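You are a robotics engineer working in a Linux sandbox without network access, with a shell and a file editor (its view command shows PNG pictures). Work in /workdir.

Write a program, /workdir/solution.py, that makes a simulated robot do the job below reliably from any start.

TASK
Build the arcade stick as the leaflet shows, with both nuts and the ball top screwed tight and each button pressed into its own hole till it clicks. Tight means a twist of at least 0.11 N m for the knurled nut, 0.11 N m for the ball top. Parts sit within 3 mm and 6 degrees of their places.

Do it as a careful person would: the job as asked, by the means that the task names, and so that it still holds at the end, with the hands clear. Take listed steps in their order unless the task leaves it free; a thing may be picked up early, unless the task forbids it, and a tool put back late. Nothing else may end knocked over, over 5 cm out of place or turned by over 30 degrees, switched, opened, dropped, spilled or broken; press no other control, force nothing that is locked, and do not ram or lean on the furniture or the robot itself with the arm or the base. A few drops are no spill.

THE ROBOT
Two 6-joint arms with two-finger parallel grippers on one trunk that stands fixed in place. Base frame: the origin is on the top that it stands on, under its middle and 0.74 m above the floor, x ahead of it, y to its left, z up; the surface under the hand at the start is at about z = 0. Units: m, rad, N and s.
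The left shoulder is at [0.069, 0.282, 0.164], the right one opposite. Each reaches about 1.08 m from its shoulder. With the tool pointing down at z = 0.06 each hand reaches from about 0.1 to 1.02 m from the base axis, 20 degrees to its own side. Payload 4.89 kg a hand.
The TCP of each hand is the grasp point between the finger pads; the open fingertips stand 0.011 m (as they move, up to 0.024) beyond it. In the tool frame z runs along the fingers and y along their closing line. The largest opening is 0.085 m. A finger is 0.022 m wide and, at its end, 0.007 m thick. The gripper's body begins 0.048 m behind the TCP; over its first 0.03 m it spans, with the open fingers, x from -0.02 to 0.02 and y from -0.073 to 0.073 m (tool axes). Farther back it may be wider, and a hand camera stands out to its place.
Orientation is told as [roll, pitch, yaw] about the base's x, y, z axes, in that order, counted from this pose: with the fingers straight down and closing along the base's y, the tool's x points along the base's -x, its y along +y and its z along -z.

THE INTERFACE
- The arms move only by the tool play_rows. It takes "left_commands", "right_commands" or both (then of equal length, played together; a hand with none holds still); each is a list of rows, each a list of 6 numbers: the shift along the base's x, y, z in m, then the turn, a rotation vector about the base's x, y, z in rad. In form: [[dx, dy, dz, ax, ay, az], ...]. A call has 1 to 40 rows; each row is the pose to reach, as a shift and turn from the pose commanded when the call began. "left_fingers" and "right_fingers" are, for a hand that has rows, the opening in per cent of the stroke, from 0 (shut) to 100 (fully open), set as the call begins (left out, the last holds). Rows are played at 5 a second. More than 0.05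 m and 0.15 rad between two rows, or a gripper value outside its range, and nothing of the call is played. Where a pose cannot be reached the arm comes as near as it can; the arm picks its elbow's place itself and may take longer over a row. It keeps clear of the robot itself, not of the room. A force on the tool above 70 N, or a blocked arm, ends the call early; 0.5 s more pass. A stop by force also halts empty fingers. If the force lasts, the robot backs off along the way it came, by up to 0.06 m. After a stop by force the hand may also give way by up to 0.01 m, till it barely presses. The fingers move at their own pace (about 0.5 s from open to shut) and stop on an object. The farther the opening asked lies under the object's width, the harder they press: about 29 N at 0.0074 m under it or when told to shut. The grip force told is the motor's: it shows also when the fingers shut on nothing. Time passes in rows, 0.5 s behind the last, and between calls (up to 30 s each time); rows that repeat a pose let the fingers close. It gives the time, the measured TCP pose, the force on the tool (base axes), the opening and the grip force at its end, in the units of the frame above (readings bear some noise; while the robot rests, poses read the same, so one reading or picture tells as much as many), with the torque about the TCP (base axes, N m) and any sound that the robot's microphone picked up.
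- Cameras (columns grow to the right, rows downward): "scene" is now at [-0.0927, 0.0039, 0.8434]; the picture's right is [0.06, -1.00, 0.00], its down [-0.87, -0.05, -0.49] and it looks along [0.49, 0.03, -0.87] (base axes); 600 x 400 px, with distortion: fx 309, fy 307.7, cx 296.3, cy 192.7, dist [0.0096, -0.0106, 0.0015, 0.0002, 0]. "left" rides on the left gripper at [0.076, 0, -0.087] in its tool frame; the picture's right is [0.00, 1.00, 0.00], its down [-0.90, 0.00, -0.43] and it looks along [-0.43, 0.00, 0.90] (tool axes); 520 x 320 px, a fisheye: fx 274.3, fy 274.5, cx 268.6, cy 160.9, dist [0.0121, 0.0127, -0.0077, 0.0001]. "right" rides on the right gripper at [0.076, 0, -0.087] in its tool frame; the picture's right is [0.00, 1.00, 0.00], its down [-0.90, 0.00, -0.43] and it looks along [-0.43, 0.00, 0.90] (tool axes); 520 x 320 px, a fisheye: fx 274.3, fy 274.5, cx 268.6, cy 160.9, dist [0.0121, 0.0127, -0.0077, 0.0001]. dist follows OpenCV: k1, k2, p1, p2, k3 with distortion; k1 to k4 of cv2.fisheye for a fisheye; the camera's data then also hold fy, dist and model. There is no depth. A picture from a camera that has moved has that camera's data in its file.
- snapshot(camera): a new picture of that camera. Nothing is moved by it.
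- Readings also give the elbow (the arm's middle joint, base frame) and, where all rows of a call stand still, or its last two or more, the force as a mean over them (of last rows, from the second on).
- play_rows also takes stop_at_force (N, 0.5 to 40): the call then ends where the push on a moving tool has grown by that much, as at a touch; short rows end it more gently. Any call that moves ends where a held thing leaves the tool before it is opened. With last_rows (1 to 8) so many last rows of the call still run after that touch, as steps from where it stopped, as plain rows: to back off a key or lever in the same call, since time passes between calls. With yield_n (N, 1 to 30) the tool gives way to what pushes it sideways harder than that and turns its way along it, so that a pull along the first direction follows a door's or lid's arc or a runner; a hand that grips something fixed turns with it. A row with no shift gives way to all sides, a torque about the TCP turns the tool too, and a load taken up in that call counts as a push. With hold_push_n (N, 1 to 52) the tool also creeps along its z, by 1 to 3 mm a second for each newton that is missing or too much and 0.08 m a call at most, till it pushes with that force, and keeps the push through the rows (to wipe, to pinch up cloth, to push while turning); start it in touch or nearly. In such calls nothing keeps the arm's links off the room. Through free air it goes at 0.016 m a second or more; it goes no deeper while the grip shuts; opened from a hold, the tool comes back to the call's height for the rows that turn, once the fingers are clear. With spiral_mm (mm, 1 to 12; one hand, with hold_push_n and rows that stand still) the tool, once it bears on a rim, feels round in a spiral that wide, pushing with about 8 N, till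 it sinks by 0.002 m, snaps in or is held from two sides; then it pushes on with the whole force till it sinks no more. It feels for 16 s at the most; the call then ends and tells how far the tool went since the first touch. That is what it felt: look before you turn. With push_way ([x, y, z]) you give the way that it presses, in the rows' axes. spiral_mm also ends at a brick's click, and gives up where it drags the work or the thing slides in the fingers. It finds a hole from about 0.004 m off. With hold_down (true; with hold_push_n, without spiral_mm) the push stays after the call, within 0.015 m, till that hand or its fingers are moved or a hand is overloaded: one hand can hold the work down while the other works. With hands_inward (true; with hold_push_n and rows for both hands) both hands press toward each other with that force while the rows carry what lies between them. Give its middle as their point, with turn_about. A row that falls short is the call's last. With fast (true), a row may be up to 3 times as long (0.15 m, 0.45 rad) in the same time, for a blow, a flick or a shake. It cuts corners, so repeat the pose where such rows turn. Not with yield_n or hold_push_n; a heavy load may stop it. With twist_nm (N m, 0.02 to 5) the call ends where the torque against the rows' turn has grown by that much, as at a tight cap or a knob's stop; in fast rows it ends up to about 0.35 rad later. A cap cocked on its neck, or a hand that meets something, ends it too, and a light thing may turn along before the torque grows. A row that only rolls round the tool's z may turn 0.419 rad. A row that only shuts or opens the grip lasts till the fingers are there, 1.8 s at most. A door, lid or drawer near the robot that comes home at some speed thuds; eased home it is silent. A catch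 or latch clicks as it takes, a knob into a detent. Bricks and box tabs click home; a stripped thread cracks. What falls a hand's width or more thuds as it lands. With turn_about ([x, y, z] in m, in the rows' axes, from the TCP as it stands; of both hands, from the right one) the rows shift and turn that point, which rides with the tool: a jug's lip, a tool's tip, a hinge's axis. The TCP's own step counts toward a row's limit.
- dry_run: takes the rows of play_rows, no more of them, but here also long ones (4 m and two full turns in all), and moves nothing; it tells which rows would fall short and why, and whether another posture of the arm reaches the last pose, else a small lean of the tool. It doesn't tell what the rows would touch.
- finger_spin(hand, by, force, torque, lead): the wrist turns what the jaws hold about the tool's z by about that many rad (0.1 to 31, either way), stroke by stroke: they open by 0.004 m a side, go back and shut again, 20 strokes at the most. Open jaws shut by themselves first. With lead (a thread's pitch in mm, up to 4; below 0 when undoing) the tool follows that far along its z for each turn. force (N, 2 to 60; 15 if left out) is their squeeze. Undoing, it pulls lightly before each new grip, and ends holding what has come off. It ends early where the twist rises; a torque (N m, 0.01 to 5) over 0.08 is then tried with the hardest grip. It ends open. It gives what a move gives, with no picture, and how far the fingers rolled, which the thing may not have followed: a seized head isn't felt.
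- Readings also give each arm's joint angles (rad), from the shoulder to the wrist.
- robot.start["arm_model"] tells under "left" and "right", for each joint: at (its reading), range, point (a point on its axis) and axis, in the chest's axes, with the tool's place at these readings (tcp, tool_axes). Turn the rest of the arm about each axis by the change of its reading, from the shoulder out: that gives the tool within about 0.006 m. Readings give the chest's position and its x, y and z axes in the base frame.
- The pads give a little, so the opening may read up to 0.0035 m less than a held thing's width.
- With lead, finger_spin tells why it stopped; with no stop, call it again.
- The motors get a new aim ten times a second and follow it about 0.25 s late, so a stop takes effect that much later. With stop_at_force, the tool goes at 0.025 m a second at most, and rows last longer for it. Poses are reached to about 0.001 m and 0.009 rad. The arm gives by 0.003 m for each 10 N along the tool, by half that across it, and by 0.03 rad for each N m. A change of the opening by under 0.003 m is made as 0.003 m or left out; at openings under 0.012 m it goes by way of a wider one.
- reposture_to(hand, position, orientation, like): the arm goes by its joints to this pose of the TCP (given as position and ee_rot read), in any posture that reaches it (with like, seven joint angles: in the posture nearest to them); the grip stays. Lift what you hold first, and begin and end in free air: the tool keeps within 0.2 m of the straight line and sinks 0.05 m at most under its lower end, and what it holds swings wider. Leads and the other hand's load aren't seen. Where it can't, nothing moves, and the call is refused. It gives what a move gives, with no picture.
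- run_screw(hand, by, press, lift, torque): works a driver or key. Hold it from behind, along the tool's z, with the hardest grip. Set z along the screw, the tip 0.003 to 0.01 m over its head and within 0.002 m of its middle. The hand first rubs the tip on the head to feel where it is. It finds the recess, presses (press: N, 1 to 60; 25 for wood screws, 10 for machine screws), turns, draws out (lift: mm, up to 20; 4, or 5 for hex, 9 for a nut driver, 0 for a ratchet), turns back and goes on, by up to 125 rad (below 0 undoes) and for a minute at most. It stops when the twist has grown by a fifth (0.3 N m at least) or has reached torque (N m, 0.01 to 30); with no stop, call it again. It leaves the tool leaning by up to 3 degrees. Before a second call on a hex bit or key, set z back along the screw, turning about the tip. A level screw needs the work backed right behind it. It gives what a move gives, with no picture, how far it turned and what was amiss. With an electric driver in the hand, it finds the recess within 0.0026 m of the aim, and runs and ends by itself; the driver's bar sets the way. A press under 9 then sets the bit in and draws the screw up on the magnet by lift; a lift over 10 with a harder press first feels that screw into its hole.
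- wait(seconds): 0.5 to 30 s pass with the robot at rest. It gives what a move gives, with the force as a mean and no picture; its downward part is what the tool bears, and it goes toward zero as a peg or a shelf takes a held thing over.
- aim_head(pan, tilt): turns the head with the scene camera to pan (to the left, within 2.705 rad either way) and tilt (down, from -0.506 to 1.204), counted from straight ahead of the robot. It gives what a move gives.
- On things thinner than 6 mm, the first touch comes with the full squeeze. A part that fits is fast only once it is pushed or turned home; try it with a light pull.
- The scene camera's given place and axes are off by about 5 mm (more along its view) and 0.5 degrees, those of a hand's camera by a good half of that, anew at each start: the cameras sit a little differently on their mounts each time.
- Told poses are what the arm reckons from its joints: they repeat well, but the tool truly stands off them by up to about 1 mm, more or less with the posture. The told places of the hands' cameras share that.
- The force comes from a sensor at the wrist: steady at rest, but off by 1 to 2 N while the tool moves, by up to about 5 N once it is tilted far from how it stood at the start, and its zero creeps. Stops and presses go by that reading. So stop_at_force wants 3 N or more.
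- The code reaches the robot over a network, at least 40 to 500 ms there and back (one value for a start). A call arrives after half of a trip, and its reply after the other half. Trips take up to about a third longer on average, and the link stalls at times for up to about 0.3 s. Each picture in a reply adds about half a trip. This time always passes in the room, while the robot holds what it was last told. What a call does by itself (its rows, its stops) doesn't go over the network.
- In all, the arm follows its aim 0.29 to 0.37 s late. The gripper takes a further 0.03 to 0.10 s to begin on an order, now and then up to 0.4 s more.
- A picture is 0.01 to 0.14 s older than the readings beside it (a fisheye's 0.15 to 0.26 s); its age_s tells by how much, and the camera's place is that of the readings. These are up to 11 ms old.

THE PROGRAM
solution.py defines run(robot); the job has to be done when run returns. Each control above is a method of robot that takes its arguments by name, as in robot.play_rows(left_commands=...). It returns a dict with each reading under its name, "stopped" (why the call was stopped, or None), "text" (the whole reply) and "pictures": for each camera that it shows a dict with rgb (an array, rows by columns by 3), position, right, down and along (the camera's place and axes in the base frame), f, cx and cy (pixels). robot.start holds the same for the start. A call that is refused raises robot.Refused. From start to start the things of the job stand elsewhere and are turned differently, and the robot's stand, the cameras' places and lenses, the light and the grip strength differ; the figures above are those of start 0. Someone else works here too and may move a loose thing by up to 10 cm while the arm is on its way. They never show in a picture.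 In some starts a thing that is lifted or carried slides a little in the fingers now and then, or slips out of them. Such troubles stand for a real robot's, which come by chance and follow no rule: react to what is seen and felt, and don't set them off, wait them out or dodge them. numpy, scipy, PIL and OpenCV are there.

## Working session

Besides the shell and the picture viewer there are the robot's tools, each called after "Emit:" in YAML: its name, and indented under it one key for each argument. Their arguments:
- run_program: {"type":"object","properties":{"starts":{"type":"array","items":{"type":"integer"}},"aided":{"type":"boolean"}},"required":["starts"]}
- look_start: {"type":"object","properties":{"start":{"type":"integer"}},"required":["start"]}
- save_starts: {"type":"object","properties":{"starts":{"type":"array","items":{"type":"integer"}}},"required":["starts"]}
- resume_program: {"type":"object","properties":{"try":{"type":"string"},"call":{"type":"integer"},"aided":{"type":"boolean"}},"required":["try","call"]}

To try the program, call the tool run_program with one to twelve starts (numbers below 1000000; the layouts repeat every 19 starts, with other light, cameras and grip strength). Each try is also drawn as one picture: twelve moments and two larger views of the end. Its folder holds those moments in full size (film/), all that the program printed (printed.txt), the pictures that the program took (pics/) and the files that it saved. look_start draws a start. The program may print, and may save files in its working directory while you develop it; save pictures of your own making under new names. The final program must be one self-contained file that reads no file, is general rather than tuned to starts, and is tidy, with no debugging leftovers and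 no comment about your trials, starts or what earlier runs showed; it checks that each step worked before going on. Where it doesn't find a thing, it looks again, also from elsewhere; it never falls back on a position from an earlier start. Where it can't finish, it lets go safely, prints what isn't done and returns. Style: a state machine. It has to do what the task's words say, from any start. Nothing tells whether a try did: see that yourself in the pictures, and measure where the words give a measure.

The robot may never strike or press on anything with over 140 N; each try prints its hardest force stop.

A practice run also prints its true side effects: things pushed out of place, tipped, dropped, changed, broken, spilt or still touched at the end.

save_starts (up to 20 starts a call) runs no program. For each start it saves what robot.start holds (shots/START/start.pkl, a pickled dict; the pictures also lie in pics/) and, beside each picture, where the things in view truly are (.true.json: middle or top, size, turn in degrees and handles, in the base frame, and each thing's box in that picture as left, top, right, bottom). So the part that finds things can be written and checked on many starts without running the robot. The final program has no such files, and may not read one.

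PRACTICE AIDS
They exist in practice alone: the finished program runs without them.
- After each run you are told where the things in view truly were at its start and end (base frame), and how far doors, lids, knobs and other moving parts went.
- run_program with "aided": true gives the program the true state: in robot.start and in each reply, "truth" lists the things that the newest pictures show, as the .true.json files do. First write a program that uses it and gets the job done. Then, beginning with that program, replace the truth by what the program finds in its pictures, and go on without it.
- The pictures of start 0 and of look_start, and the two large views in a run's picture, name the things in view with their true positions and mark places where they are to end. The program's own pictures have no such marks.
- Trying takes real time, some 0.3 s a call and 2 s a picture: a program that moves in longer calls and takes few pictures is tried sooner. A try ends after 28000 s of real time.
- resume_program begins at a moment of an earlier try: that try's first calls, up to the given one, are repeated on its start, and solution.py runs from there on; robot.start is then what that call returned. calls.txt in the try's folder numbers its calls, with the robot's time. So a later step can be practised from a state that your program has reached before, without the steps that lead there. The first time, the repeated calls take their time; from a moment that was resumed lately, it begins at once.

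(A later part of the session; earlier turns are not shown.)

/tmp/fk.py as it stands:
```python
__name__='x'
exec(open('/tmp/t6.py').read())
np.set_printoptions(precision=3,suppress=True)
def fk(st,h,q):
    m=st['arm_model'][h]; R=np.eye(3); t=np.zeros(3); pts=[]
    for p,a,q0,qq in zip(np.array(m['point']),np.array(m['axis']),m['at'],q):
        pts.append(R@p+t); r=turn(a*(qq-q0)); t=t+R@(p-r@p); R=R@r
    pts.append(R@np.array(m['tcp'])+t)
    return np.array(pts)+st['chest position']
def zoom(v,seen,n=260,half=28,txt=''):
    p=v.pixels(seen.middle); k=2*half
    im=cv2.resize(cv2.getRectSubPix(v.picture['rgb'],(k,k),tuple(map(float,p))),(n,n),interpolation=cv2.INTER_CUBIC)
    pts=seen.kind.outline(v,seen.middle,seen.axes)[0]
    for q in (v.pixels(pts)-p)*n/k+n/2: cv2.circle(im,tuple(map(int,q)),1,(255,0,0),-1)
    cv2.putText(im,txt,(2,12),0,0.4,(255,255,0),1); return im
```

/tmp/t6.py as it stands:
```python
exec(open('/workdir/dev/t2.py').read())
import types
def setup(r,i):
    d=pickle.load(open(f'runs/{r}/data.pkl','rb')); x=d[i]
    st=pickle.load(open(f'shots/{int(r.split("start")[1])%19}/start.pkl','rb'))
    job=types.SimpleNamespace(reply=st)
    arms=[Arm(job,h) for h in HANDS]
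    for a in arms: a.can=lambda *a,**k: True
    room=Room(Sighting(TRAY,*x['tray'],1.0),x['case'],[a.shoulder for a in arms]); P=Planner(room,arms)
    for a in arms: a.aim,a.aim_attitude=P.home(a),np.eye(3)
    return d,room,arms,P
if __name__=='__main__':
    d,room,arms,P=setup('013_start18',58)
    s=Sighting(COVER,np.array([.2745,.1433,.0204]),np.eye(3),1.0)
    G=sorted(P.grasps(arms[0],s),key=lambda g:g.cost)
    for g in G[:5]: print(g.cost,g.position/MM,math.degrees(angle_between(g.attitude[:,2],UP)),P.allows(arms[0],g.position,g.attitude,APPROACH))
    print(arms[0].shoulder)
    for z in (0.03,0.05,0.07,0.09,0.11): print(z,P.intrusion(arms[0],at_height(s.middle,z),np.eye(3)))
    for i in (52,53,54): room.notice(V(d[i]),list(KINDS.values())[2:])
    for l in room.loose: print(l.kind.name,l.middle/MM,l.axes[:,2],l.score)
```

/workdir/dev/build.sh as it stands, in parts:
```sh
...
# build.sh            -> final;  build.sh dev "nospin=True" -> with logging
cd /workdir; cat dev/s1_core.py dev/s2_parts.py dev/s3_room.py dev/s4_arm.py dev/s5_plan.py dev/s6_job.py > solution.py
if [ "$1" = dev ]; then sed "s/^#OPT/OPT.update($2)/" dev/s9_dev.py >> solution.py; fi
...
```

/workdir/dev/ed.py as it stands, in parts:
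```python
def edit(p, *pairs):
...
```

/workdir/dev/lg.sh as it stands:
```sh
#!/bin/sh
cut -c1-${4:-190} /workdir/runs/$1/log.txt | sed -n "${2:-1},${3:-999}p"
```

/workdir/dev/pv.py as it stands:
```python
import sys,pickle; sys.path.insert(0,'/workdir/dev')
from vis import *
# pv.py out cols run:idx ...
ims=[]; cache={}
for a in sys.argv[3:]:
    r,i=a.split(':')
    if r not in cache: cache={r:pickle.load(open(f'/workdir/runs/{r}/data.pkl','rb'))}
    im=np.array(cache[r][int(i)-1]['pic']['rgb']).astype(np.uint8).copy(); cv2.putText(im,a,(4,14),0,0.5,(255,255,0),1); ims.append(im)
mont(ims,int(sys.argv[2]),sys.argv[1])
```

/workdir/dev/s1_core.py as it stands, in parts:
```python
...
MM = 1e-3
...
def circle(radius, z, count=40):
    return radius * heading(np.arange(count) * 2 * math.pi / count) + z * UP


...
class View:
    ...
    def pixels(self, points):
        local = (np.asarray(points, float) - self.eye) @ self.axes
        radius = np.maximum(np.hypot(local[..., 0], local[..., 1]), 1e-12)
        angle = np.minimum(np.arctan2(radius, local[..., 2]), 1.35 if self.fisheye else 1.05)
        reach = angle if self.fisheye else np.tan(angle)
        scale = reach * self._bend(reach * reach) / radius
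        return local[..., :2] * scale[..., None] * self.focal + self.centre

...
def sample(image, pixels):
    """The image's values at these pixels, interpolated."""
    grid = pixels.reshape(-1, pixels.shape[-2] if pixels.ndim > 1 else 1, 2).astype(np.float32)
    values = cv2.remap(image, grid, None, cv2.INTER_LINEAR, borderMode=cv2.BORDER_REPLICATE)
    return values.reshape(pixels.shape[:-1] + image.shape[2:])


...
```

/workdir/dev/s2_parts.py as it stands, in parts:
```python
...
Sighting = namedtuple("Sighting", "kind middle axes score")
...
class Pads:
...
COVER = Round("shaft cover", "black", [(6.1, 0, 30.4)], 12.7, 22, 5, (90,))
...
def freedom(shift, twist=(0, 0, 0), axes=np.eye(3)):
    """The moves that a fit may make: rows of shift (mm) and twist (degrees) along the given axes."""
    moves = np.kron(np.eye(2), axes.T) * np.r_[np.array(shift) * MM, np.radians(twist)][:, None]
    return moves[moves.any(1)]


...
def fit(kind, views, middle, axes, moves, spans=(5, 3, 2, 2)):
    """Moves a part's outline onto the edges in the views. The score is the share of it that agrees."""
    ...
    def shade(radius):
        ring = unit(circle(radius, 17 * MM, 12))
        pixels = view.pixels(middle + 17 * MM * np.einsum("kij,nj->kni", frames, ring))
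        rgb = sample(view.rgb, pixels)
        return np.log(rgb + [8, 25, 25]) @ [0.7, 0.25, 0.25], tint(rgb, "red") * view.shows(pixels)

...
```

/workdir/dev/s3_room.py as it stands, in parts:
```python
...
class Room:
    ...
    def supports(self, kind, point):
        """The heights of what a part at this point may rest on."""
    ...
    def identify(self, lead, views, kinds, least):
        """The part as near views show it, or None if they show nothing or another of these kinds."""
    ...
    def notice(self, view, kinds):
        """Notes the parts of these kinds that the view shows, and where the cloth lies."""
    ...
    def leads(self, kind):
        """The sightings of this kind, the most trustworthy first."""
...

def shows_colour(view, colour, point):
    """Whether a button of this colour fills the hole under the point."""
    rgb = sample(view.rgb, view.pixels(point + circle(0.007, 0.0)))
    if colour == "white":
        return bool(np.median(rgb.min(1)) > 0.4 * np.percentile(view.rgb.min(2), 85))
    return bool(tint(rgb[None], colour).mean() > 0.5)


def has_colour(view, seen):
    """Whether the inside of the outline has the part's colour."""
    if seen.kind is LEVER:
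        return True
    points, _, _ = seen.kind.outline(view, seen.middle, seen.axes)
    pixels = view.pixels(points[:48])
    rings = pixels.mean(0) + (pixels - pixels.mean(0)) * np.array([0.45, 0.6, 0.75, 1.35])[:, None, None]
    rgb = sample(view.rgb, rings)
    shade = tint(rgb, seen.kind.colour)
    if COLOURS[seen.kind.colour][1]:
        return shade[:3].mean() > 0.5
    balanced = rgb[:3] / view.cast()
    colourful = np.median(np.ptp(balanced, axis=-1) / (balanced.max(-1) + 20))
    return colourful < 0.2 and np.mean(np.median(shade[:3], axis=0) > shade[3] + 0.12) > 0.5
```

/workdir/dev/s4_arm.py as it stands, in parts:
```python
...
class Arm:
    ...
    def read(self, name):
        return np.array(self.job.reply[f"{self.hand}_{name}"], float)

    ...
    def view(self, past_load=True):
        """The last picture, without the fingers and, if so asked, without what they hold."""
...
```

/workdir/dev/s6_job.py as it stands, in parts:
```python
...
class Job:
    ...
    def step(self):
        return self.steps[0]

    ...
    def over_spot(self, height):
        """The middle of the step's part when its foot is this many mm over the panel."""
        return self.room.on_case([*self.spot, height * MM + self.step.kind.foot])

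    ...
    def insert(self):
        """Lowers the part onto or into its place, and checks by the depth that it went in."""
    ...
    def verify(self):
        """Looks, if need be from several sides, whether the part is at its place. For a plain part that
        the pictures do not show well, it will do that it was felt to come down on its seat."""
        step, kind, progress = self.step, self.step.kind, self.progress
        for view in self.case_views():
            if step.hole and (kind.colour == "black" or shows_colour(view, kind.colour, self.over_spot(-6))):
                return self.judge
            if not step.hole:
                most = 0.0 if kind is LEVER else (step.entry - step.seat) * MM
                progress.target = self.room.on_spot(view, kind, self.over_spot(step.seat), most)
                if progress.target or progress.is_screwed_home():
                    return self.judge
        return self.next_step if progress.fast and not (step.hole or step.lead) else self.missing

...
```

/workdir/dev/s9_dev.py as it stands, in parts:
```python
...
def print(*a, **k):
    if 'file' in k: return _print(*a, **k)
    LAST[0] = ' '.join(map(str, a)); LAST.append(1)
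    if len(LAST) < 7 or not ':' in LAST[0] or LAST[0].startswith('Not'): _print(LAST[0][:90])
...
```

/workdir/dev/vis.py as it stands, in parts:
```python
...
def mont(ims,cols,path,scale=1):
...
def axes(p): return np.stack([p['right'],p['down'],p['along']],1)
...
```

```bash
cd /workdir; cat > /tmp/e.py <<'E'
import sys; sys.path.insert(0,'dev')
from ed import edit
edit('s3_room.py',
 (('def shows_colour(view, colour, point):','def has_colour(view, seen):'),
  '''def is_filled(view, point):
    """Whether the hole under the point is bright with a button, not dark and empty."""
    rgb = sample(view.rgb, view.pixels(point + circle(0.007, 0.0)))
    return bool(np.median(rgb.max(1)) > 0.5 * np.percentile(view.rgb.min(2), 85))


'''),
 ('''    """Whether the inside of the outline has the part's colour."""''',
  '''    """Whether the inside of the outline has the part's colour. Overexposed pixels say little about a hue."""'''),
 ('        return shade[:3].mean() > 0.5\n','        return np.average(shade[:3], weights=np.where(rgb[:3].max(-1) > 245, 0.1, 1.0)) > 0.5\n'))
edit('s6_job.py',
 ('if step.hole and (kind.colour == "black" or shows_colour(view, kind.colour, self.over_spot(-6))):',
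  'if step.hole and (progress.fast or kind.colour == "black" or is_filled(view, self.over_spot(-6))):'),
 ('return self.next_step if progress.fast and not (step.hole or step.lead) else self.missing','return self.next_step if progress.fast and not step.lead else self.missing'))
E
cat dev/ed.py; python3 /tmp/e.py; tail -32 dev/s3_room.py; dev/lg.sh 038_start20101 1 60 | grep -v '^    '
```

```text
def edit(p, *pairs):
    p='/workdir/dev/'+p; s=open(p).read()
    for a,b in pairs:
        if isinstance(a,tuple):
            i=s.index(a[0]); j=s.index(a[1],i) if a[1] else len(s); s=s[:i]+b+s[j:]
        else:
            assert a in s,(p,a); s=s.replace(a,b)
    open(p,'w').write(s)
        self.cloth[shown] = tint(rgb, "teal")[shown] > 0.3
        self.cloth = cv2.morphologyEx(self.cloth, cv2.MORPH_OPEN, np.ones((3, 3)))

    def leads(self, kind):
        """The sightings of this kind, the most trustworthy first."""
        def trust(seen):
            rivals = [old.score for old in self.loose if apart(old.middle, seen.middle) < 0.014]
            return 2 * seen.score - max(rivals)

        return sorted((seen for seen in self.loose if seen.kind is kind), key=trust, reverse=True)


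def is_filled(view, point):
    """Whether the hole under the point is bright with a button, not dark and empty."""
    rgb = sample(view.rgb, view.pixels(point + circle(0.007, 0.0)))
    return bool(np.median(rgb.max(1)) > 0.5 * np.percentile(view.rgb.min(2), 85))


def has_colour(view, seen):
    """Whether the inside of the outline has the part's colour. Overexposed pixels say little about a hue."""
    if seen.kind is LEVER:
        return True
    points, _, _ = seen.kind.outline(view, seen.middle, seen.axes)
    pixels = view.pixels(points[:48])
    rings = pixels.mean(0) + (pixels - pixels.mean(0)) * np.array([0.45, 0.6, 0.75, 1.35])[:, None, None]
    rgb = sample(view.rgb, rings)
    shade = tint(rgb, seen.kind.colour)
    if COLOURS[seen.kind.colour][1]:
        return np.average(shade[:3], weights=np.where(rgb[:3].max(-1) > 245, 0.1, 1.0)) > 0.5
    balanced = rgb[:3] / view.cast()
    colourful = np.median(np.ptp(balanced, axis=-1) / (balanced.max(-1) + 20))
    return colourful < 0.2 and np.mean(np.median(shade[:3], axis=0) > shade[3] + 0.12) > 0.5
16 t26 p4 c3 calibrate mount [-1.4  0.6  7.3 -3.9  5.9  2.8] case [  319.5  -101.     53.  -1574.9]
31 t51 p9 c6 survey tray [ 319.9 -100.7    0. ] gre0.79 ora0.88 sha0.38 sta0.91 yel0.90 bal0.71 blu0.89 red0.90 whi0.60 sta0.47 whi0.48 whi0.46
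47 t78 p13 c3 calibrate mount [-1.8  2.6  4.8 -0.2  4.7  2.3] case [  320.7   -99.3    53.  -1573.5]
62 t103 p18 c6 survey tray [319.6 -99.4   0. ] gre0.79 ora0.88 sha0.44 sta0.92 yel0.66 bal0.71 blu0.78 red0.90 whi0.60 sta0.47 whi0.48 whi0.46 bal0.90 dus0.68 lev0.91 red0.73 sha0.43 whi0.33
72 t119 p21 c5 find lever unit [334.5 101.9  37.2] ax [  0   0 100] s0.87
78 t133 p21 c0 pick w 8.6 tilt 0 held [ -0.1  -0.  -27.3]
81 t137 p22 c0 carry w 8.6 dx 0.4 lever unit [  0.3  -0.  -27.3] ax [  0   0 100] s0.40
86 t148 p22 c0 insert z 82.5
91 t155 p23 c0 verify judge lever unit [312.6 -35.9  55.5] ax [  0   0 100] s0.62 off [-0.1  0.8  0. ] turned 0
104 t174 p27 c5 find knurled nut [191.8 162.6  11.4] ax [  0   0 100] s0.59
107 t186 p27 c1 pick TROUBLE  something is in the left hand's way
118 t203 p30 c6 find knurled nut [201.8 101.7  11.4] ax [  0   0 100] s0.73
124 t220 p30 c1 pick w 15.5 tilt 17 held [  7.7   0.  -21.3]
131 t238 p31 c2 set_down at [366.2 109.3  11.6] tilt 17
141 t250 p34 c5 find knurled nut [367.4 109.2  11.4] ax [  0   0 100] s0.71
147 t265 p34 c1 pick w 15.5 tilt 0 held [  0.   -0.  -21.2]
150 t268 p35 c0 carry w 15.5 dx -0.2 knurled nut [ -0.2  -0.  -21.2] ax [  0   0 100] s0.50
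155 t276 p35 c0 insert z 88.6
163 t427 p36 c0 verify judge knurled nut [272.3 -35.5  62.1] ax [  0   0 100] s0.73 off [0.1 0.2 0.5] turned 37
173 t441 p39 c5 find knurled nut [191.9 162.7  11.4] ax [  0   0 100] s0.60
179 t455 p39 c1 pick w 15.1 tilt 17 held [  0.6  -0.  -23. ]
186 t471 p40 c2 set_down at [335.9 107.5  11.1] tilt 17
196 t483 p43 c4 find knurled nut [335.9 107.7  11.4] ax [  0   0 100] s0.73
202 t498 p43 c1 pick w 15.1 tilt 0 held [ -0.2  -0.  -21.3]
205 t501 p44 c0 carry w 15.1 dx -0.1 knurled nut [ -0.3   0.  -21.3] ax [  0   0 100] s0.50
208 t506 p44 c0 insert z 87.8
216 t656 p45 c0 verify judge knurled nut [351.4 -34.8  62.5] ax [  0   0 100] s0.80 off [ 0.  -0.   0.8] turned 37
223 p47 refuted shaft cover [207.9 254.6  15.2] ax [  0   0 100] s0.59
239 p52 refuted shaft cover [411.5 204.4  20.4] ax [  0   0 100] s0.49
302 p72 refuted shaft cover [ 440.1 -234.8   11.3] ax [ 99 -14   0] s0.49
330 p81 refuted shaft cover [ 391.6 -451.4   17.6] ax [100   0   0] s0.46
343 t869 p85 c0 search TROUBLE  the shaft cover is nowhere to be seen
352 t883 p87 c3 find shaft cover [206.2 248.9  20.4] ax [  0   0 100] s0.44
358 t898 p87 c0 pick w 13.3 tilt 17 held [  1.8   0.  -25.6]
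365 t915 p88 c2 set_down at [304.6 107.4  20.1] tilt 17
375 t928 p91 c6 find shaft cover [304.5 107.9  20.4] ax [  0   0 100] s0.88
381 t944 p91 c1 pick w 13.3 tilt 0 held [ -0.1  -0.  -26. ]
384 t947 p92 c0 carry w 13.3 dx 0.2 shaft cover [  0.1   0.  -26. ] ax [  0   0 100] s0.63
389 t959 p92 c0 insert z 96.7
394 t966 p93 c0 verify judge shaft cover [311.2 -34.6  71.5] ax [  0   0 100] s0.79 off [ 0.1 -0.5  0.8] turned 0
404 t978 p96 c3 find dust washer [330.2 201.   18. ] ax [  0   0 100] s0.90
410 t993 p96 c0 pick w 36.7 tilt 0 held [ -0.1  -0.  -19. ]
413 t996 p97 c0 carry w 36.7 dx 0.2 dust washer [  0.1  -0.  -19. ] ax [  0   0 100] s0.61
418 t1011 p97 c0 insert z 77.8
428 t1027 p98 c0 verify judge dust washer [310.9 -34.8  56.8] ax [  0   0 100] s0.85 off [-0.4 -0.6  0.3] turned 0
438 t1039 p101 c2 find ball top [400.3 229.7  21.7] ax [  0   0 100] s0.92
444 t1054 p101 c0 pick w 33.8 tilt 0 held [  0.2   0.  -13.7]
```

```bash
cd /workdir; python3 dev/pv.py /tmp/a.png 2 038_start20101:45 038_start20101:46 038_start20101:47 038_start20101:48
```

```text
(no output)
```

View /tmp/a.png

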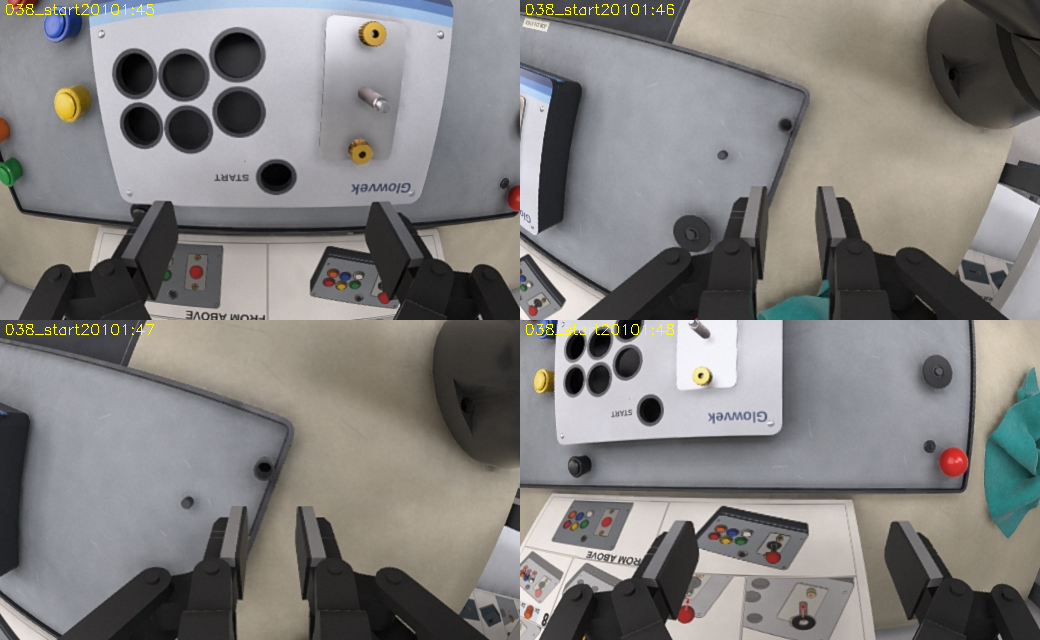

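```bash
cd /workdir; sed -n 70,271p dev/s2_parts.py
```

```text
        loops = [loop_outline(view, points, order, self.steps[order] == self.steps[np.roll(order, -1)])]
        facing = unit(view.eye - middle) @ axes[:, 2]
        if self.bore and abs(facing) > 0.5:
            mouth = circle(self.bore, math.copysign(self.foot, facing))
            loops.append(loop_outline(view, middle + mouth @ axes.T, np.arange(40), count=20))
        points, normals = (np.vstack(part) for part in zip(*loops))
        return points, normals, np.where(np.arange(len(points)) < 48, 1.0, -1.0)


class Ball(Round):
    """The ball top; it stands on a small flat around its threaded hole."""

    def __init__(self):
        super().__init__("ball top", "red", [(17.3, 0, 30.4)], 34.2, 15.2, 10)
        self.points = np.vstack([circle(self.radius * math.cos(a), self.radius * math.sin(a))
                                 for a in np.linspace(-1.5, 1.5, 21)])
        self.steps, self.blocks = np.zeros(len(self.points)), [self.points]

    def rest(self, axis):
        return self.foot if axis[2] > 0.9 else 17 * MM


class Lever:
    """The lever unit; its middle is that of its plate's top, and the plate's holes lie along its y."""

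    name, colour, half = "lever unit", "grey", np.array([0.028, 0.050])
    span, radius, foot, tip, width, level, reach = 0.045, 0.030, 0.032, 0.0415, 0.0088, 0.015, 0.012
    points = np.vstack([rectangle(*half, 0.0)[0], rectangle(0.022, 0.022, -foot)[0]])
    blocks, tilts = [points, circle(0.0045, tip)], ()

    def rest(self, axis):
        return self.foot

    def outline(self, view, middle, axes):
        points, keep = rectangle(*self.half, 0.0)
        loops = [loop_outline(view, middle + points @ axes.T, np.arange(64), keep)]
        for reach in (-STUD_REACH, STUD_REACH):
            points = middle + (circle(3 * MM, 0.0) + [0.0, reach, 0.0]) @ axes.T
            loops.append(loop_outline(view, points, np.arange(40), count=12))
        return (*(np.vstack(part) for part in zip(*loops)), np.r_[np.zeros(48), -np.ones(24)])


class Tray:
    """The tray, seen by the inner edge of its dark rim; its long side lies along its y."""

    colour, half, floor, rim, rim_width = "grey", np.array([0.150, 0.360]), 0.0052, 0.0115, 0.0045
    pedestal = np.array([0.010, 0.300, 0.017])
    pegs = ((0.010, 0.300, 0.011, 0.017), (0.010, 0.300, 0.006, 0.022),
            (-0.070, 0.305, 0.004, 0.018), (0.094, 0.300, 0.007, 0.018))

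    def outline(self, view, middle, axes):
        inner = self.half - self.rim_width
        points, keep = rectangle(*inner, self.floor)
        eye = (view.eye - middle) @ axes
        points[((np.abs(points[:, :2]) >= inner) & (eye[:2] / points[:, :2] > 1)).any(1), 2] = self.rim
        points, normals = loop_outline(view, middle + points @ axes.T, np.arange(64), keep, 160)
        return points, normals, np.ones(160)


class Pads:
    """The wide open fingertips as their own hand's camera sees them: three edges of each, from the TCP."""

    colour = "black"
    edges = np.array([[(-9.6, 43.5, -10.2), (-9.6, 47.5, -10.2)], [(-6, 42.4, -10.2), (6, 42.4, -10.2)],
                      [(10.6, 42.6, -3), (10.6, 42.6, 12)]]) * MM

    def outline(self, view, middle, axes):
        lines = []
        for side, ends in itertools.product((1, -1), self.edges):
            points = middle + (np.linspace(*ends, 8) * [1, side, 1]) @ axes.T
            pixels = view.pixels(points) - view.pixels(middle + axes @ [0.0, side * 43 * MM, -3 * MM])
            normal = unit(pixels[-1] - pixels[0])[::-1] * [1, -1]
            lines.append((points, np.tile(normal * np.sign(pixels[0] @ normal), (8, 1))))
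        return (*(np.vstack(part) for part in zip(*lines)), np.ones(48))


TRAY, LEVER, BALL, PADS = Tray(), Lever(), Ball(), Pads()
NUT = Round("knurled nut", "brass", [(4.7, 0, 5), (7.5, 5, 12.3)], 15.8, 8.5, 5.5, (55, 90, 180), 2.1)
COVER = Round("shaft cover", "black", [(6.1, 0, 30.4)], 12.7, 22, 5, (90,))
WASHER = Round("dust washer", "black", [(18.8, 0, 2)], 37.7, 1, 4.5, (35,))
BUTTONS = {name: Round(f"{name} button", name, [(13.5, 0, 20.3), (16.6, 20.3, 22.2), (12.4, 22.2, 26)],
                       33.1, 21, 4, (81, 180)) for name in HOLES if name != "start"}
BUTTONS["start"] = Round("start button", "black", [(10.8, 0, 20.2), (13.5, 20.2, 22.2), (9.5, 22.2, 26)],
                         27.1, 21, 4, (82, 180))


def freedom(shift, twist=(0, 0, 0), axes=np.eye(3)):
    """The moves that a fit may make: rows of shift (mm) and twist (degrees) along the given axes."""
    moves = np.kron(np.eye(2), axes.T) * np.r_[np.array(shift) * MM, np.radians(twist)][:, None]
    return moves[moves.any(1)]


def find_edges(view, colour, pixels, normals, signs, span):
    """How far along each normal the edge lies and how clear it is. Sign 0 takes an edge of either sense."""
    offsets = np.arange(-span - 3.5, span + 3.6, 0.5)
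    along = normals[:, ::-1] * [0.6, -0.6]
    lines = pixels[:, None] + offsets[None, :, None] * normals[:, None]
    rgb = sum(sample(view.rgb, lines + k * along[:, None]) for k in (-1, 0, 1)) / 3
    profile = rgb @ np.array(COLOURS[colour][0])
    fall = profile[:, :-4] - profile[:, 4:]
    fall = np.where(signs[:, None] == 0, 2.5 * np.abs(fall), signs[:, None] * fall)
    best = 5 + np.argmax(fall[:, 5:-5] * (1 - 0.4 * (offsets[7:-7] / span) ** 2), 1)
    rows = np.arange(len(best))
    inner, before, peak, after, outer = (fall[rows, best + k] for k in (-5, -1, 0, 1, 5))
    fine = np.clip(0.25 * (before - after) / np.minimum(before - 2 * peak + after, -1e-6), -0.5, 0.5)
    contrast = (peak - np.maximum(inner + outer, 0) / 2) / (rgb[rows, best + 2].max(1) + 20)
    return offsets[best + 2] + fine, np.clip((contrast - 0.04) / 0.10, 0, 1)


def fit(kind, views, middle, axes, moves, spans=(5, 3, 2, 2)):
    """Moves a part's outline onto the edges in the views. The score is the share of it that agrees."""
    total = np.zeros(len(moves))
    for span in spans:
        slopes, misses, weights, shown = [], [], [], []
        for view in views:
            points, normals, signs = kind.outline(view, middle, axes)
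            pixels = view.pixels(points)
            miss, clear = find_edges(view, kind.colour, pixels, normals, signs, span)
            shifts = (view.pixels(points[:, None] + 1e-5 * np.eye(3)) - pixels[:, None]) / 1e-5
            slope = (shifts * normals[:, None]).sum(2)
            slopes.append(np.hstack([slope, np.cross(points - middle, slope)]) @ moves.T)
            shown.append(view.shows(pixels))
            misses.append(miss)
            weights.append(clear * shown[-1])
        slopes, misses, weights, shown = (np.concatenate(part) for part in (slopes, misses, weights, shown))
        step = np.zeros(len(moves))
        for _ in range(5):
            pull = slopes.T * weights / (1 + ((misses - slopes @ step) / (0.3 * span)) ** 2)
            step = np.linalg.solve(pull @ slopes + np.eye(len(moves)), pull @ misses - total)
        total += step
        middle, axes = middle + (step @ moves)[:3], turn((step @ moves)[3:]) @ axes
    agreeing = weights * np.exp(-((misses - slopes @ step) / 0.9) ** 2)
    return Sighting(kind, middle, axes, agreeing.sum() / max(shown.sum(), 0.7 * len(shown)))


def centred_mount(pictures, mount, attitude):
    """The camera's mounting error, amended so that the fingers are seen to close on the hand's axis."""
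    told, view = View(pictures[-1]), View(pictures[-1], mount)
    view.rgb = np.max([picture["rgb"] for picture in pictures], axis=0).astype(np.float32)
    pads = fit(PADS, [view], told.eye - attitude @ CAMERA_AT, attitude, freedom((3, 3, 3)), (6, 4, 2, 2))
    aside = (pads.middle - told.eye) @ told.axes[:, 0]
    return mount - np.eye(6)[0] * aside * (pads.score > 0.4 and abs(aside) < 1.5 * MM)


def blobs(image, sigma):
    """The strength of round bright spots of about this size (pixels); ridges and edges give none."""
    smooth = cv2.GaussianBlur(image.astype(np.float32), (0, 0), sigma)
    xx, yy, xy = (cv2.Sobel(smooth, cv2.CV_32F, *order) / 4 for order in ((2, 0), (0, 2), (1, 1)))
    return -sigma ** 2 * ((xx + yy) / 2 + np.hypot((xx - yy) / 2, xy))


def peaks(image, reach, least, count):
    """Rows and columns of the highest local maxima."""
    rows, columns = np.nonzero((image > least) & (image >= cv2.dilate(image, np.ones((2 * reach + 1,) * 2))))
    best = np.argsort(-image[rows, columns])[:count]
    return list(zip(rows[best], columns[best]))


def search_tray(view):
    """The tray's pose in a far view, by the dark line of its rim. Its size there tells how far off the camera
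    really is, and the view is set right by that."""
    step = 3 * MM
    flat, points, _ = view.plan_view(view.grey(), [0.4, 0.0, TRAY.rim], (0.45, 0.7), step)
    lines = np.minimum(cv2.morphologyEx(np.log(flat + 15), cv2.MORPH_BLACKHAT, np.ones((7, 7))), 0.5)
    best = (-1.0, None, None)
    for yaw in np.radians(np.arange(-15, 15.1, 1.0)):
        corners = (TRAY.half - TRAY.rim_width / 2) * [[1, 1], [-1, 1], [-1, -1], [1, -1]] @ yawed(yaw)[:2, :2].T
        pattern = np.zeros((171, 281), np.float32)
        cv2.polylines(pattern, [(corners[:, ::-1] / step + [140, 85]).round().astype(np.int32)], True, 1.0)
        score = cv2.matchTemplate(cv2.blur(lines, (2, 2), anchor=(0, 0)), pattern / pattern.sum(), cv2.TM_CCORR)
        row, column = np.unravel_index(score.argmax(), score.shape)
        if score[row, column] > best[0]:
            best = (score[row, column], at_height(points[row + 85, column + 140], 0.0), yawed(yaw))
    along = view.axes[:, 2]
    moves = np.vstack([freedom((5, 5, 0), (0, 0, 2)), np.r_[10 * MM * along, 0, 0, 0]])
    tray = fit(TRAY, [view], best[1], best[2], moves, (5, 3, 2, 2))
    error = along * tray.middle[2] / along[2]
    view.eye = view.eye - error
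    return tray._replace(middle=tray.middle - error)


def ball_hole(view, middle, closing=(0.0, 0.0, 0.0)):
    """The direction from the ball's middle to its threaded hole, and how clearly this view shows it.
    What looks like a hole where the pads touch, along their `closing` line, does not count."""
    toward = unit(view.eye - middle)
    grid = np.arange(-40, 41) * math.radians(2.0)
    turns = np.stack(np.broadcast_arrays(grid[:, None], grid[None, :], 0.0), -1).reshape(-1, 3)
    frames = upright_axes(toward) @ turn(turns[np.linalg.norm(turns, axis=1) < 1.2])

    def shade(radius):
        ring = unit(circle(radius, 17 * MM, 12))
        pixels = view.pixels(middle + 17 * MM * np.einsum("kij,nj->kni", frames, ring))
        rgb = sample(view.rgb, pixels)
        return np.log(rgb + [8, 25, 25]) @ [0.7, 0.25, 0.25], tint(rgb, "red") * view.shows(pixels)

    around, red = shade(5 * MM)
    inner = np.hstack([shade(1 * MM)[0], shade(2.2 * MM)[0]])
    depth = np.percentile(around, 10, axis=1) - inner.mean(1)
    depth *= (red.mean(1) > 0.6) & (np.abs(frames[:, :, 2] @ closing) < 0.78)
    best = depth > depth.max() - 0.1 * abs(depth.max()) - 1e-9
    best &= angle_between(frames[:, :, 2], frames[depth.argmax(), :, 2]) < 0.2
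    return unit(frames[best, :, 2].mean(0)), float(depth.max())
```

```bash
cd /workdir; cat > /tmp/o3.py <<'E'
exec(open('/tmp/fk.py').read())
d,room,arms,P=setup('038_start20101',45)
views=[V(d[45]),V(d[46])]
print([ (v.eye/MM) for v in views])
true=Sighting(COVER,np.array([.2062,.2489,.0204]),np.eye(3),1)
lead=Sighting(COVER,np.array([.2079,.2546,.0152]),np.eye(3),0.59)
print(room.supports(COVER,lead.middle), room.supports(COVER,true.middle))
for vs in ([views[0]],[views[1]],views):
    s=fit(COVER,vs,true.middle,np.eye(3),freedom((5,5,0)),(7,4,2,2)); print(s.middle/MM,s.score,[has_colour(v,s) for v in vs])
for v in views: room.notice(v,list(KINDS.values())[2:])
for l in room.leads(COVER): print(l.middle/MM,l.score,l.axes[:,2])
for l in (lead,true):
  s=room.identify(l,views,list(KINDS.values())[2:],0.0); print(s and (s.middle/MM,s.score,s.axes[:,2]))
ims=[zoom(v,true,txt='p') for v in views]+[zoom(V(d[i]),true) for i in (14,15,16,17,85,86)]
mont(ims,4,'/tmp/a.png')
E
python3 /tmp/o3.py
```

```text
[array([202.565, 249.525, 246.128]), array([189.065, 245.325, 198.627])]
[0.005200000014156103, 0.0115] [0.005200000014156103]
[207.323 248.921  20.4  ] 0.36949669574011795 [np.True_]
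[206.287 248.87   20.4  ] 0.5196543382058634 [np.True_]
[206.322 248.983  20.4  ] 0.3996269237148204 [np.True_, np.True_]
[206.296 248.87   20.4  ] 0.46477696202001245 [0. 0. 1.]
None
(array([206.321, 248.983,  20.4  ]), np.float64(0.39969592050110636), array([0., 0., 1.]))
```

View /tmp/a.png

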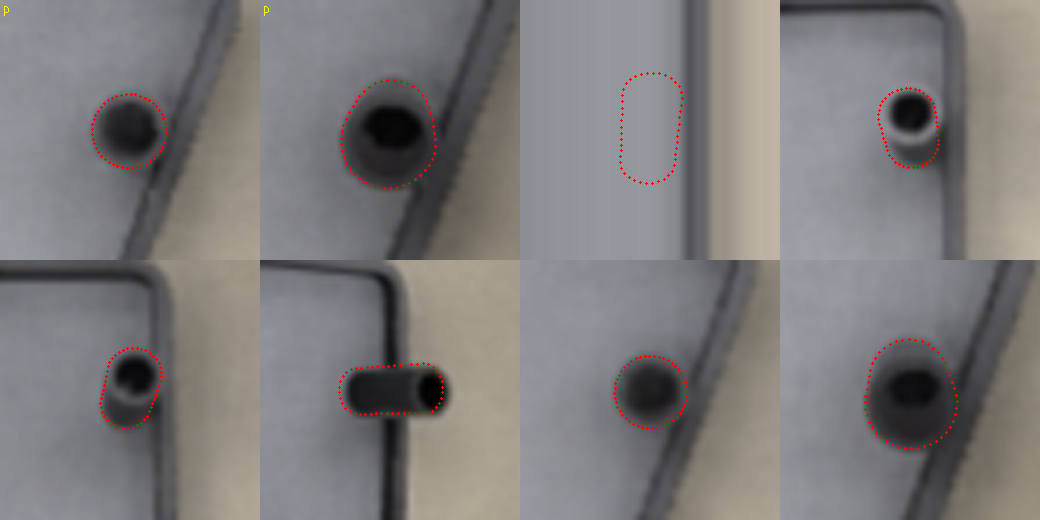

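```bash
cd /workdir; cat /tmp/collect.py; echo; dev/lg.sh 038_start20006 1 400 | grep -v '^    ' | tail -32; echo; dev/lg.sh 038_start20012 1 400 | grep -v '^    ' | sed -n 15,50p
```

```text
exec(open('/tmp/fk.py').read())
import re
out=[]
for f in sorted(glob.glob('runs/0[12]*/log.txt')):
    r=f.split('/')[1]
    if r[:3]<'017' or r[:3] in('025','027','028'): continue
    try: d=pickle.load(open(f'runs/{r}/data.pkl','rb'))
    except Exception: continue
    L=[l for l in open(f) if not l.startswith(' ')]
    for k,l in enumerate(L):
        m=re.search(r' p(\d+) (?:c\d+ )?(find|refuted) (shaft cover|start button|dust washer|white button|knurled nut) \[(.*?)\] ax \[(.*?)\] s([\d.]+)',l)
        if not m: continue
        i=int(m[1]); idx=[]
        for j in range(i-1,max(i-4,-1),-1):
            if d[j]['tag']=='find' and d[j]['hand']==d[i-1]['hand'] and np.allclose(d[j]['att'],d[i-1]['att'],atol=.03) and np.linalg.norm(d[j]['pos']-d[i-1]['pos'])<.12: idx.insert(0,j)
            else: break
        if not idx: continue
        nxt=L[k+1] if k+1<len(L) else ''
        lab='refuted' if m[2]=='refuted' else 'true' if ' pick w ' in nxt else 'empty' if 'closed to' in nxt else 'other'
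        out.append(dict(r=r,i=i,kind=m[3],lab=lab,m=np.array(m[4].split(),float)*MM,ax=unit(np.array(m[5].split(),float)),s=float(m[6]),x=[{k:d[j][k] for k in ('pic','pos','att','w','mount','case','tray','hand','held','left')} for j in idx]))
import collections; print(collections.Counter((o['kind'],o['lab']) for o in out))
for o in out:
    for x in o['x']: x['pic']=dict(x['pic'],rgb=np.asarray(x['pic']['rgb'],np.uint8))
for k in {o['kind'] for o in out}: pickle.dump([o for o in out if o['kind']==k],open('/tmp/ex_%s.pkl'%k.split()[0],'wb'))
for k in sorted({o['kind'] for o in out}): print(k,np.round(np.percentile([o['s'] for o in out if o['kind']==k and o['lab']=='true' and o['ax'][2]>.95],[0,2,5,10,25,50]),2))

593 t1428 p101 c1 pick w 32.6 tilt 0 held [ -0.4  -0.  -27.4]
596 t1432 p102 c0 carry w 32.6 dx -0.4 blue button [ -0.8  -0.  -27.4] ax [  0   0 100] s0.72
599 t1437 p102 c0 insert z 87.3
611 t1456 p102 c0 press 
614 t1459 p103 c0 verify judge
626 p106 refuted white button [455.2 275.   15.4] ax [  1 -99  16] s0.45
636 p109 refuted white button [448.4 243.   20.5] ax [99 -3 16] s0.49
652 p114 refuted white button [451.7 232.3  20.6] ax [-99  -1  16] s0.57
674 p121 refuted white button [317.7 280.1  15.4] ax [ 4 99 16] s0.46
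684 p124 refuted white button [427.4 242.4  20.6] ax [ -5 -99  16] s0.57
694 t1557 p127 c3 find white button [457.  285.   15.3] ax [ 24 -96  16] s0.41
698 t1572 p127 c0 pick TROUBLE  the fingers closed to 0.0 mm on the white button
709 p130 refuted white button [482.9 157.   15.4] ax [99 -1 16] s0.45
722 p134 refuted white button [446.4 242.2  20.6] ax [ -2 -99  16] s0.45
735 p138 refuted white button [452.1 232.7  20.6] ax [-99  -1  16] s0.58
757 p145 refuted white button [318.1 280.4  15.4] ax [-1 99 16] s0.46
767 p148 refuted white button [427.7 242.5  20.6] ax [ -2 -99  16] s0.58
777 p151 refuted white button [337.4 243.6  20.5] ax [  1 -99  16] s0.55
808 p161 refuted white button [184.9  -2.3  20.5] ax [-98   8  16] s0.50
818 p164 refuted white button [153.6 129.6  15.4] ax [ 1 99 16] s0.45
834 p169 refuted white button [311.7 403.6  15.3] ax [-65  75  16] s0.49
844 p172 refuted white button [336.8 283.4  15.4] ax [ 13 -98  16] s0.45
868 t1795 p179 c2 find white button [ 150.5 -509.9   13. ] ax [  0   0 100] s0.56
874 t1809 p179 c1 pick w 32.6 tilt 40 held [  4.8   0.  -25.8]
881 t1825 p180 c1 set_down at [ 300.1 -344.6   17.8] tilt 40
891 t1836 p183 c3 find white button [ 300.1 -344.8   18.2] ax [  0   0 100] s0.68
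897 t1850 p183 c1 pick w 32.6 tilt 0 held [ -0.4   0.  -27.9]
900 t1854 p184 c0 carry w 32.6 dx -0.9 white button [ -1.4  -0.  -27.9] ax [  0   0 100] s0.40
905 t1863 p184 c0 insert z 87.0
918 t1883 p184 c0 press 
921 t1886 p185 c0 verify judge
923 t1890 p185 c0 finish 

135 t228 p31 c0 carry w 15.6 dx 0.5 knurled nut [  0.3   0.  -21.3] ax [  0   0 100] s0.63
138 t234 p31 c0 insert z 87.9
147 t390 p32 c0 verify judge knurled nut [320.1  10.5  61.7] ax [  0   0 100] s0.77 off [0.3 0.2 0.1] turned 37
157 t403 p35 c4 find knurled nut [251.1 252.4  11.4] ax [  0   0 100] s0.67
163 t417 p35 c1 pick w 15.6 tilt 0 held [ -0.3   0.  -21.6]
166 t421 p36 c0 carry w 15.6 dx 0.1 knurled nut [ -0.2  -0.  -21.6] ax [  0   0 100] s0.60
171 t429 p36 c0 insert z 88.4
179 t601 p37 c0 verify judge knurled nut [399.1  11.7  61.9] ax [  0   0 100] s0.86 off [0.  0.1 0.3] turned 41
189 t614 p40 c4 find shaft cover [272.3 290.1  20.4] ax [  0   0 100] s0.73
195 t629 p40 c1 pick w 12.4 tilt 0 held [  3.9  -0.  -26.5]
202 t644 p41 c1 set_down at [432.2 161.8  18.9] tilt 0
212 t655 p44 c4 find shaft cover [431.8 161.5  20.4] ax [  0   0 100] s0.81
218 t670 p44 c1 pick w 12.4 tilt 0 held [ -0.4  -0.  -26.4]
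220 t672 p44 c0 carry TROUBLE  the left arm stopped short (stopped in row 5 (left hand): the held thing left the tool; the commanded pose is
235 p48 refuted shaft cover [ 414.3 -180.9   61.6] ax [100   3   0] s0.52
250 t716 p52 c6 find shaft cover [451.5 120.   11.3] ax [-95  32   0] s0.85
254 t728 p52 c0 pick TROUBLE  the fingers closed to 0.0 mm on the shaft cover
265 p55 refuted shaft cover [451.5 120.   11.3] ax [-95  32   0] s0.85
275 t760 p58 c5 find shaft cover [469.7 189.6  11.3] ax [ 47 -88   0] s0.86
282 t779 p58 c0 pick w 12.4 tilt 17 held [ -0.7   0.  -23.5]
289 t797 p59 c2 set_down at [322.  189.8  21.8] tilt 64
299 t810 p62 c6 find shaft cover [324.2 190.2  20.4] ax [  0   0 100] s0.91
305 t825 p62 c1 pick w 13.3 tilt 0 held [  0.1   0.  -26.3]
308 t828 p63 c0 carry w 12.8 dx 0.0 shaft cover [  0.1   0.  -26.3] ax [  0   0 100] s0.64
314 t843 p63 c0 insert z 97.0
319 t850 p64 c0 verify judge shaft cover [358.7  11.   71.7] ax [  0   0 100] s0.76 off [ 0. -0.  1.] turned 0
329 t862 p67 c3 find dust washer [379.3 249.2  18. ] ax [  0   0 100] s0.81
335 t876 p67 c0 pick w 36.4 tilt 0 held [ -0.2   0.  -18.1]
338 t879 p68 c0 carry w 36.4 dx -0.2 dust washer [ -0.4  -0.  -18.1] ax [  0   0 100] s0.82
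343 t893 p68 c0 insert z 78.6
353 t908 p69 c0 verify judge dust washer [359.2  10.4  56.4] ax [  0   0 100] s0.85 off [ 0.7 -0.4 -0.1] turned 0
363 t920 p72 c3 find ball top [567.5 299.4  16.2] ax [ 68 -49 -54] s0.86
370 t940 p72 c0 pick w 34.3 tilt 17 held [  0.2  -0.  -14.5]
385 t971 p76 c1 inspect True ball top [  0.2  -0.  -14.5] ax [-98   0 -20] s0.86
393 t989 p77 c1 set_down at [299.9 181.4  23. ] tilt 64
403 t1000 p80 c3 find ball top [295.8 176.2  22.3] ax [-59 -15  79] s0.87
```

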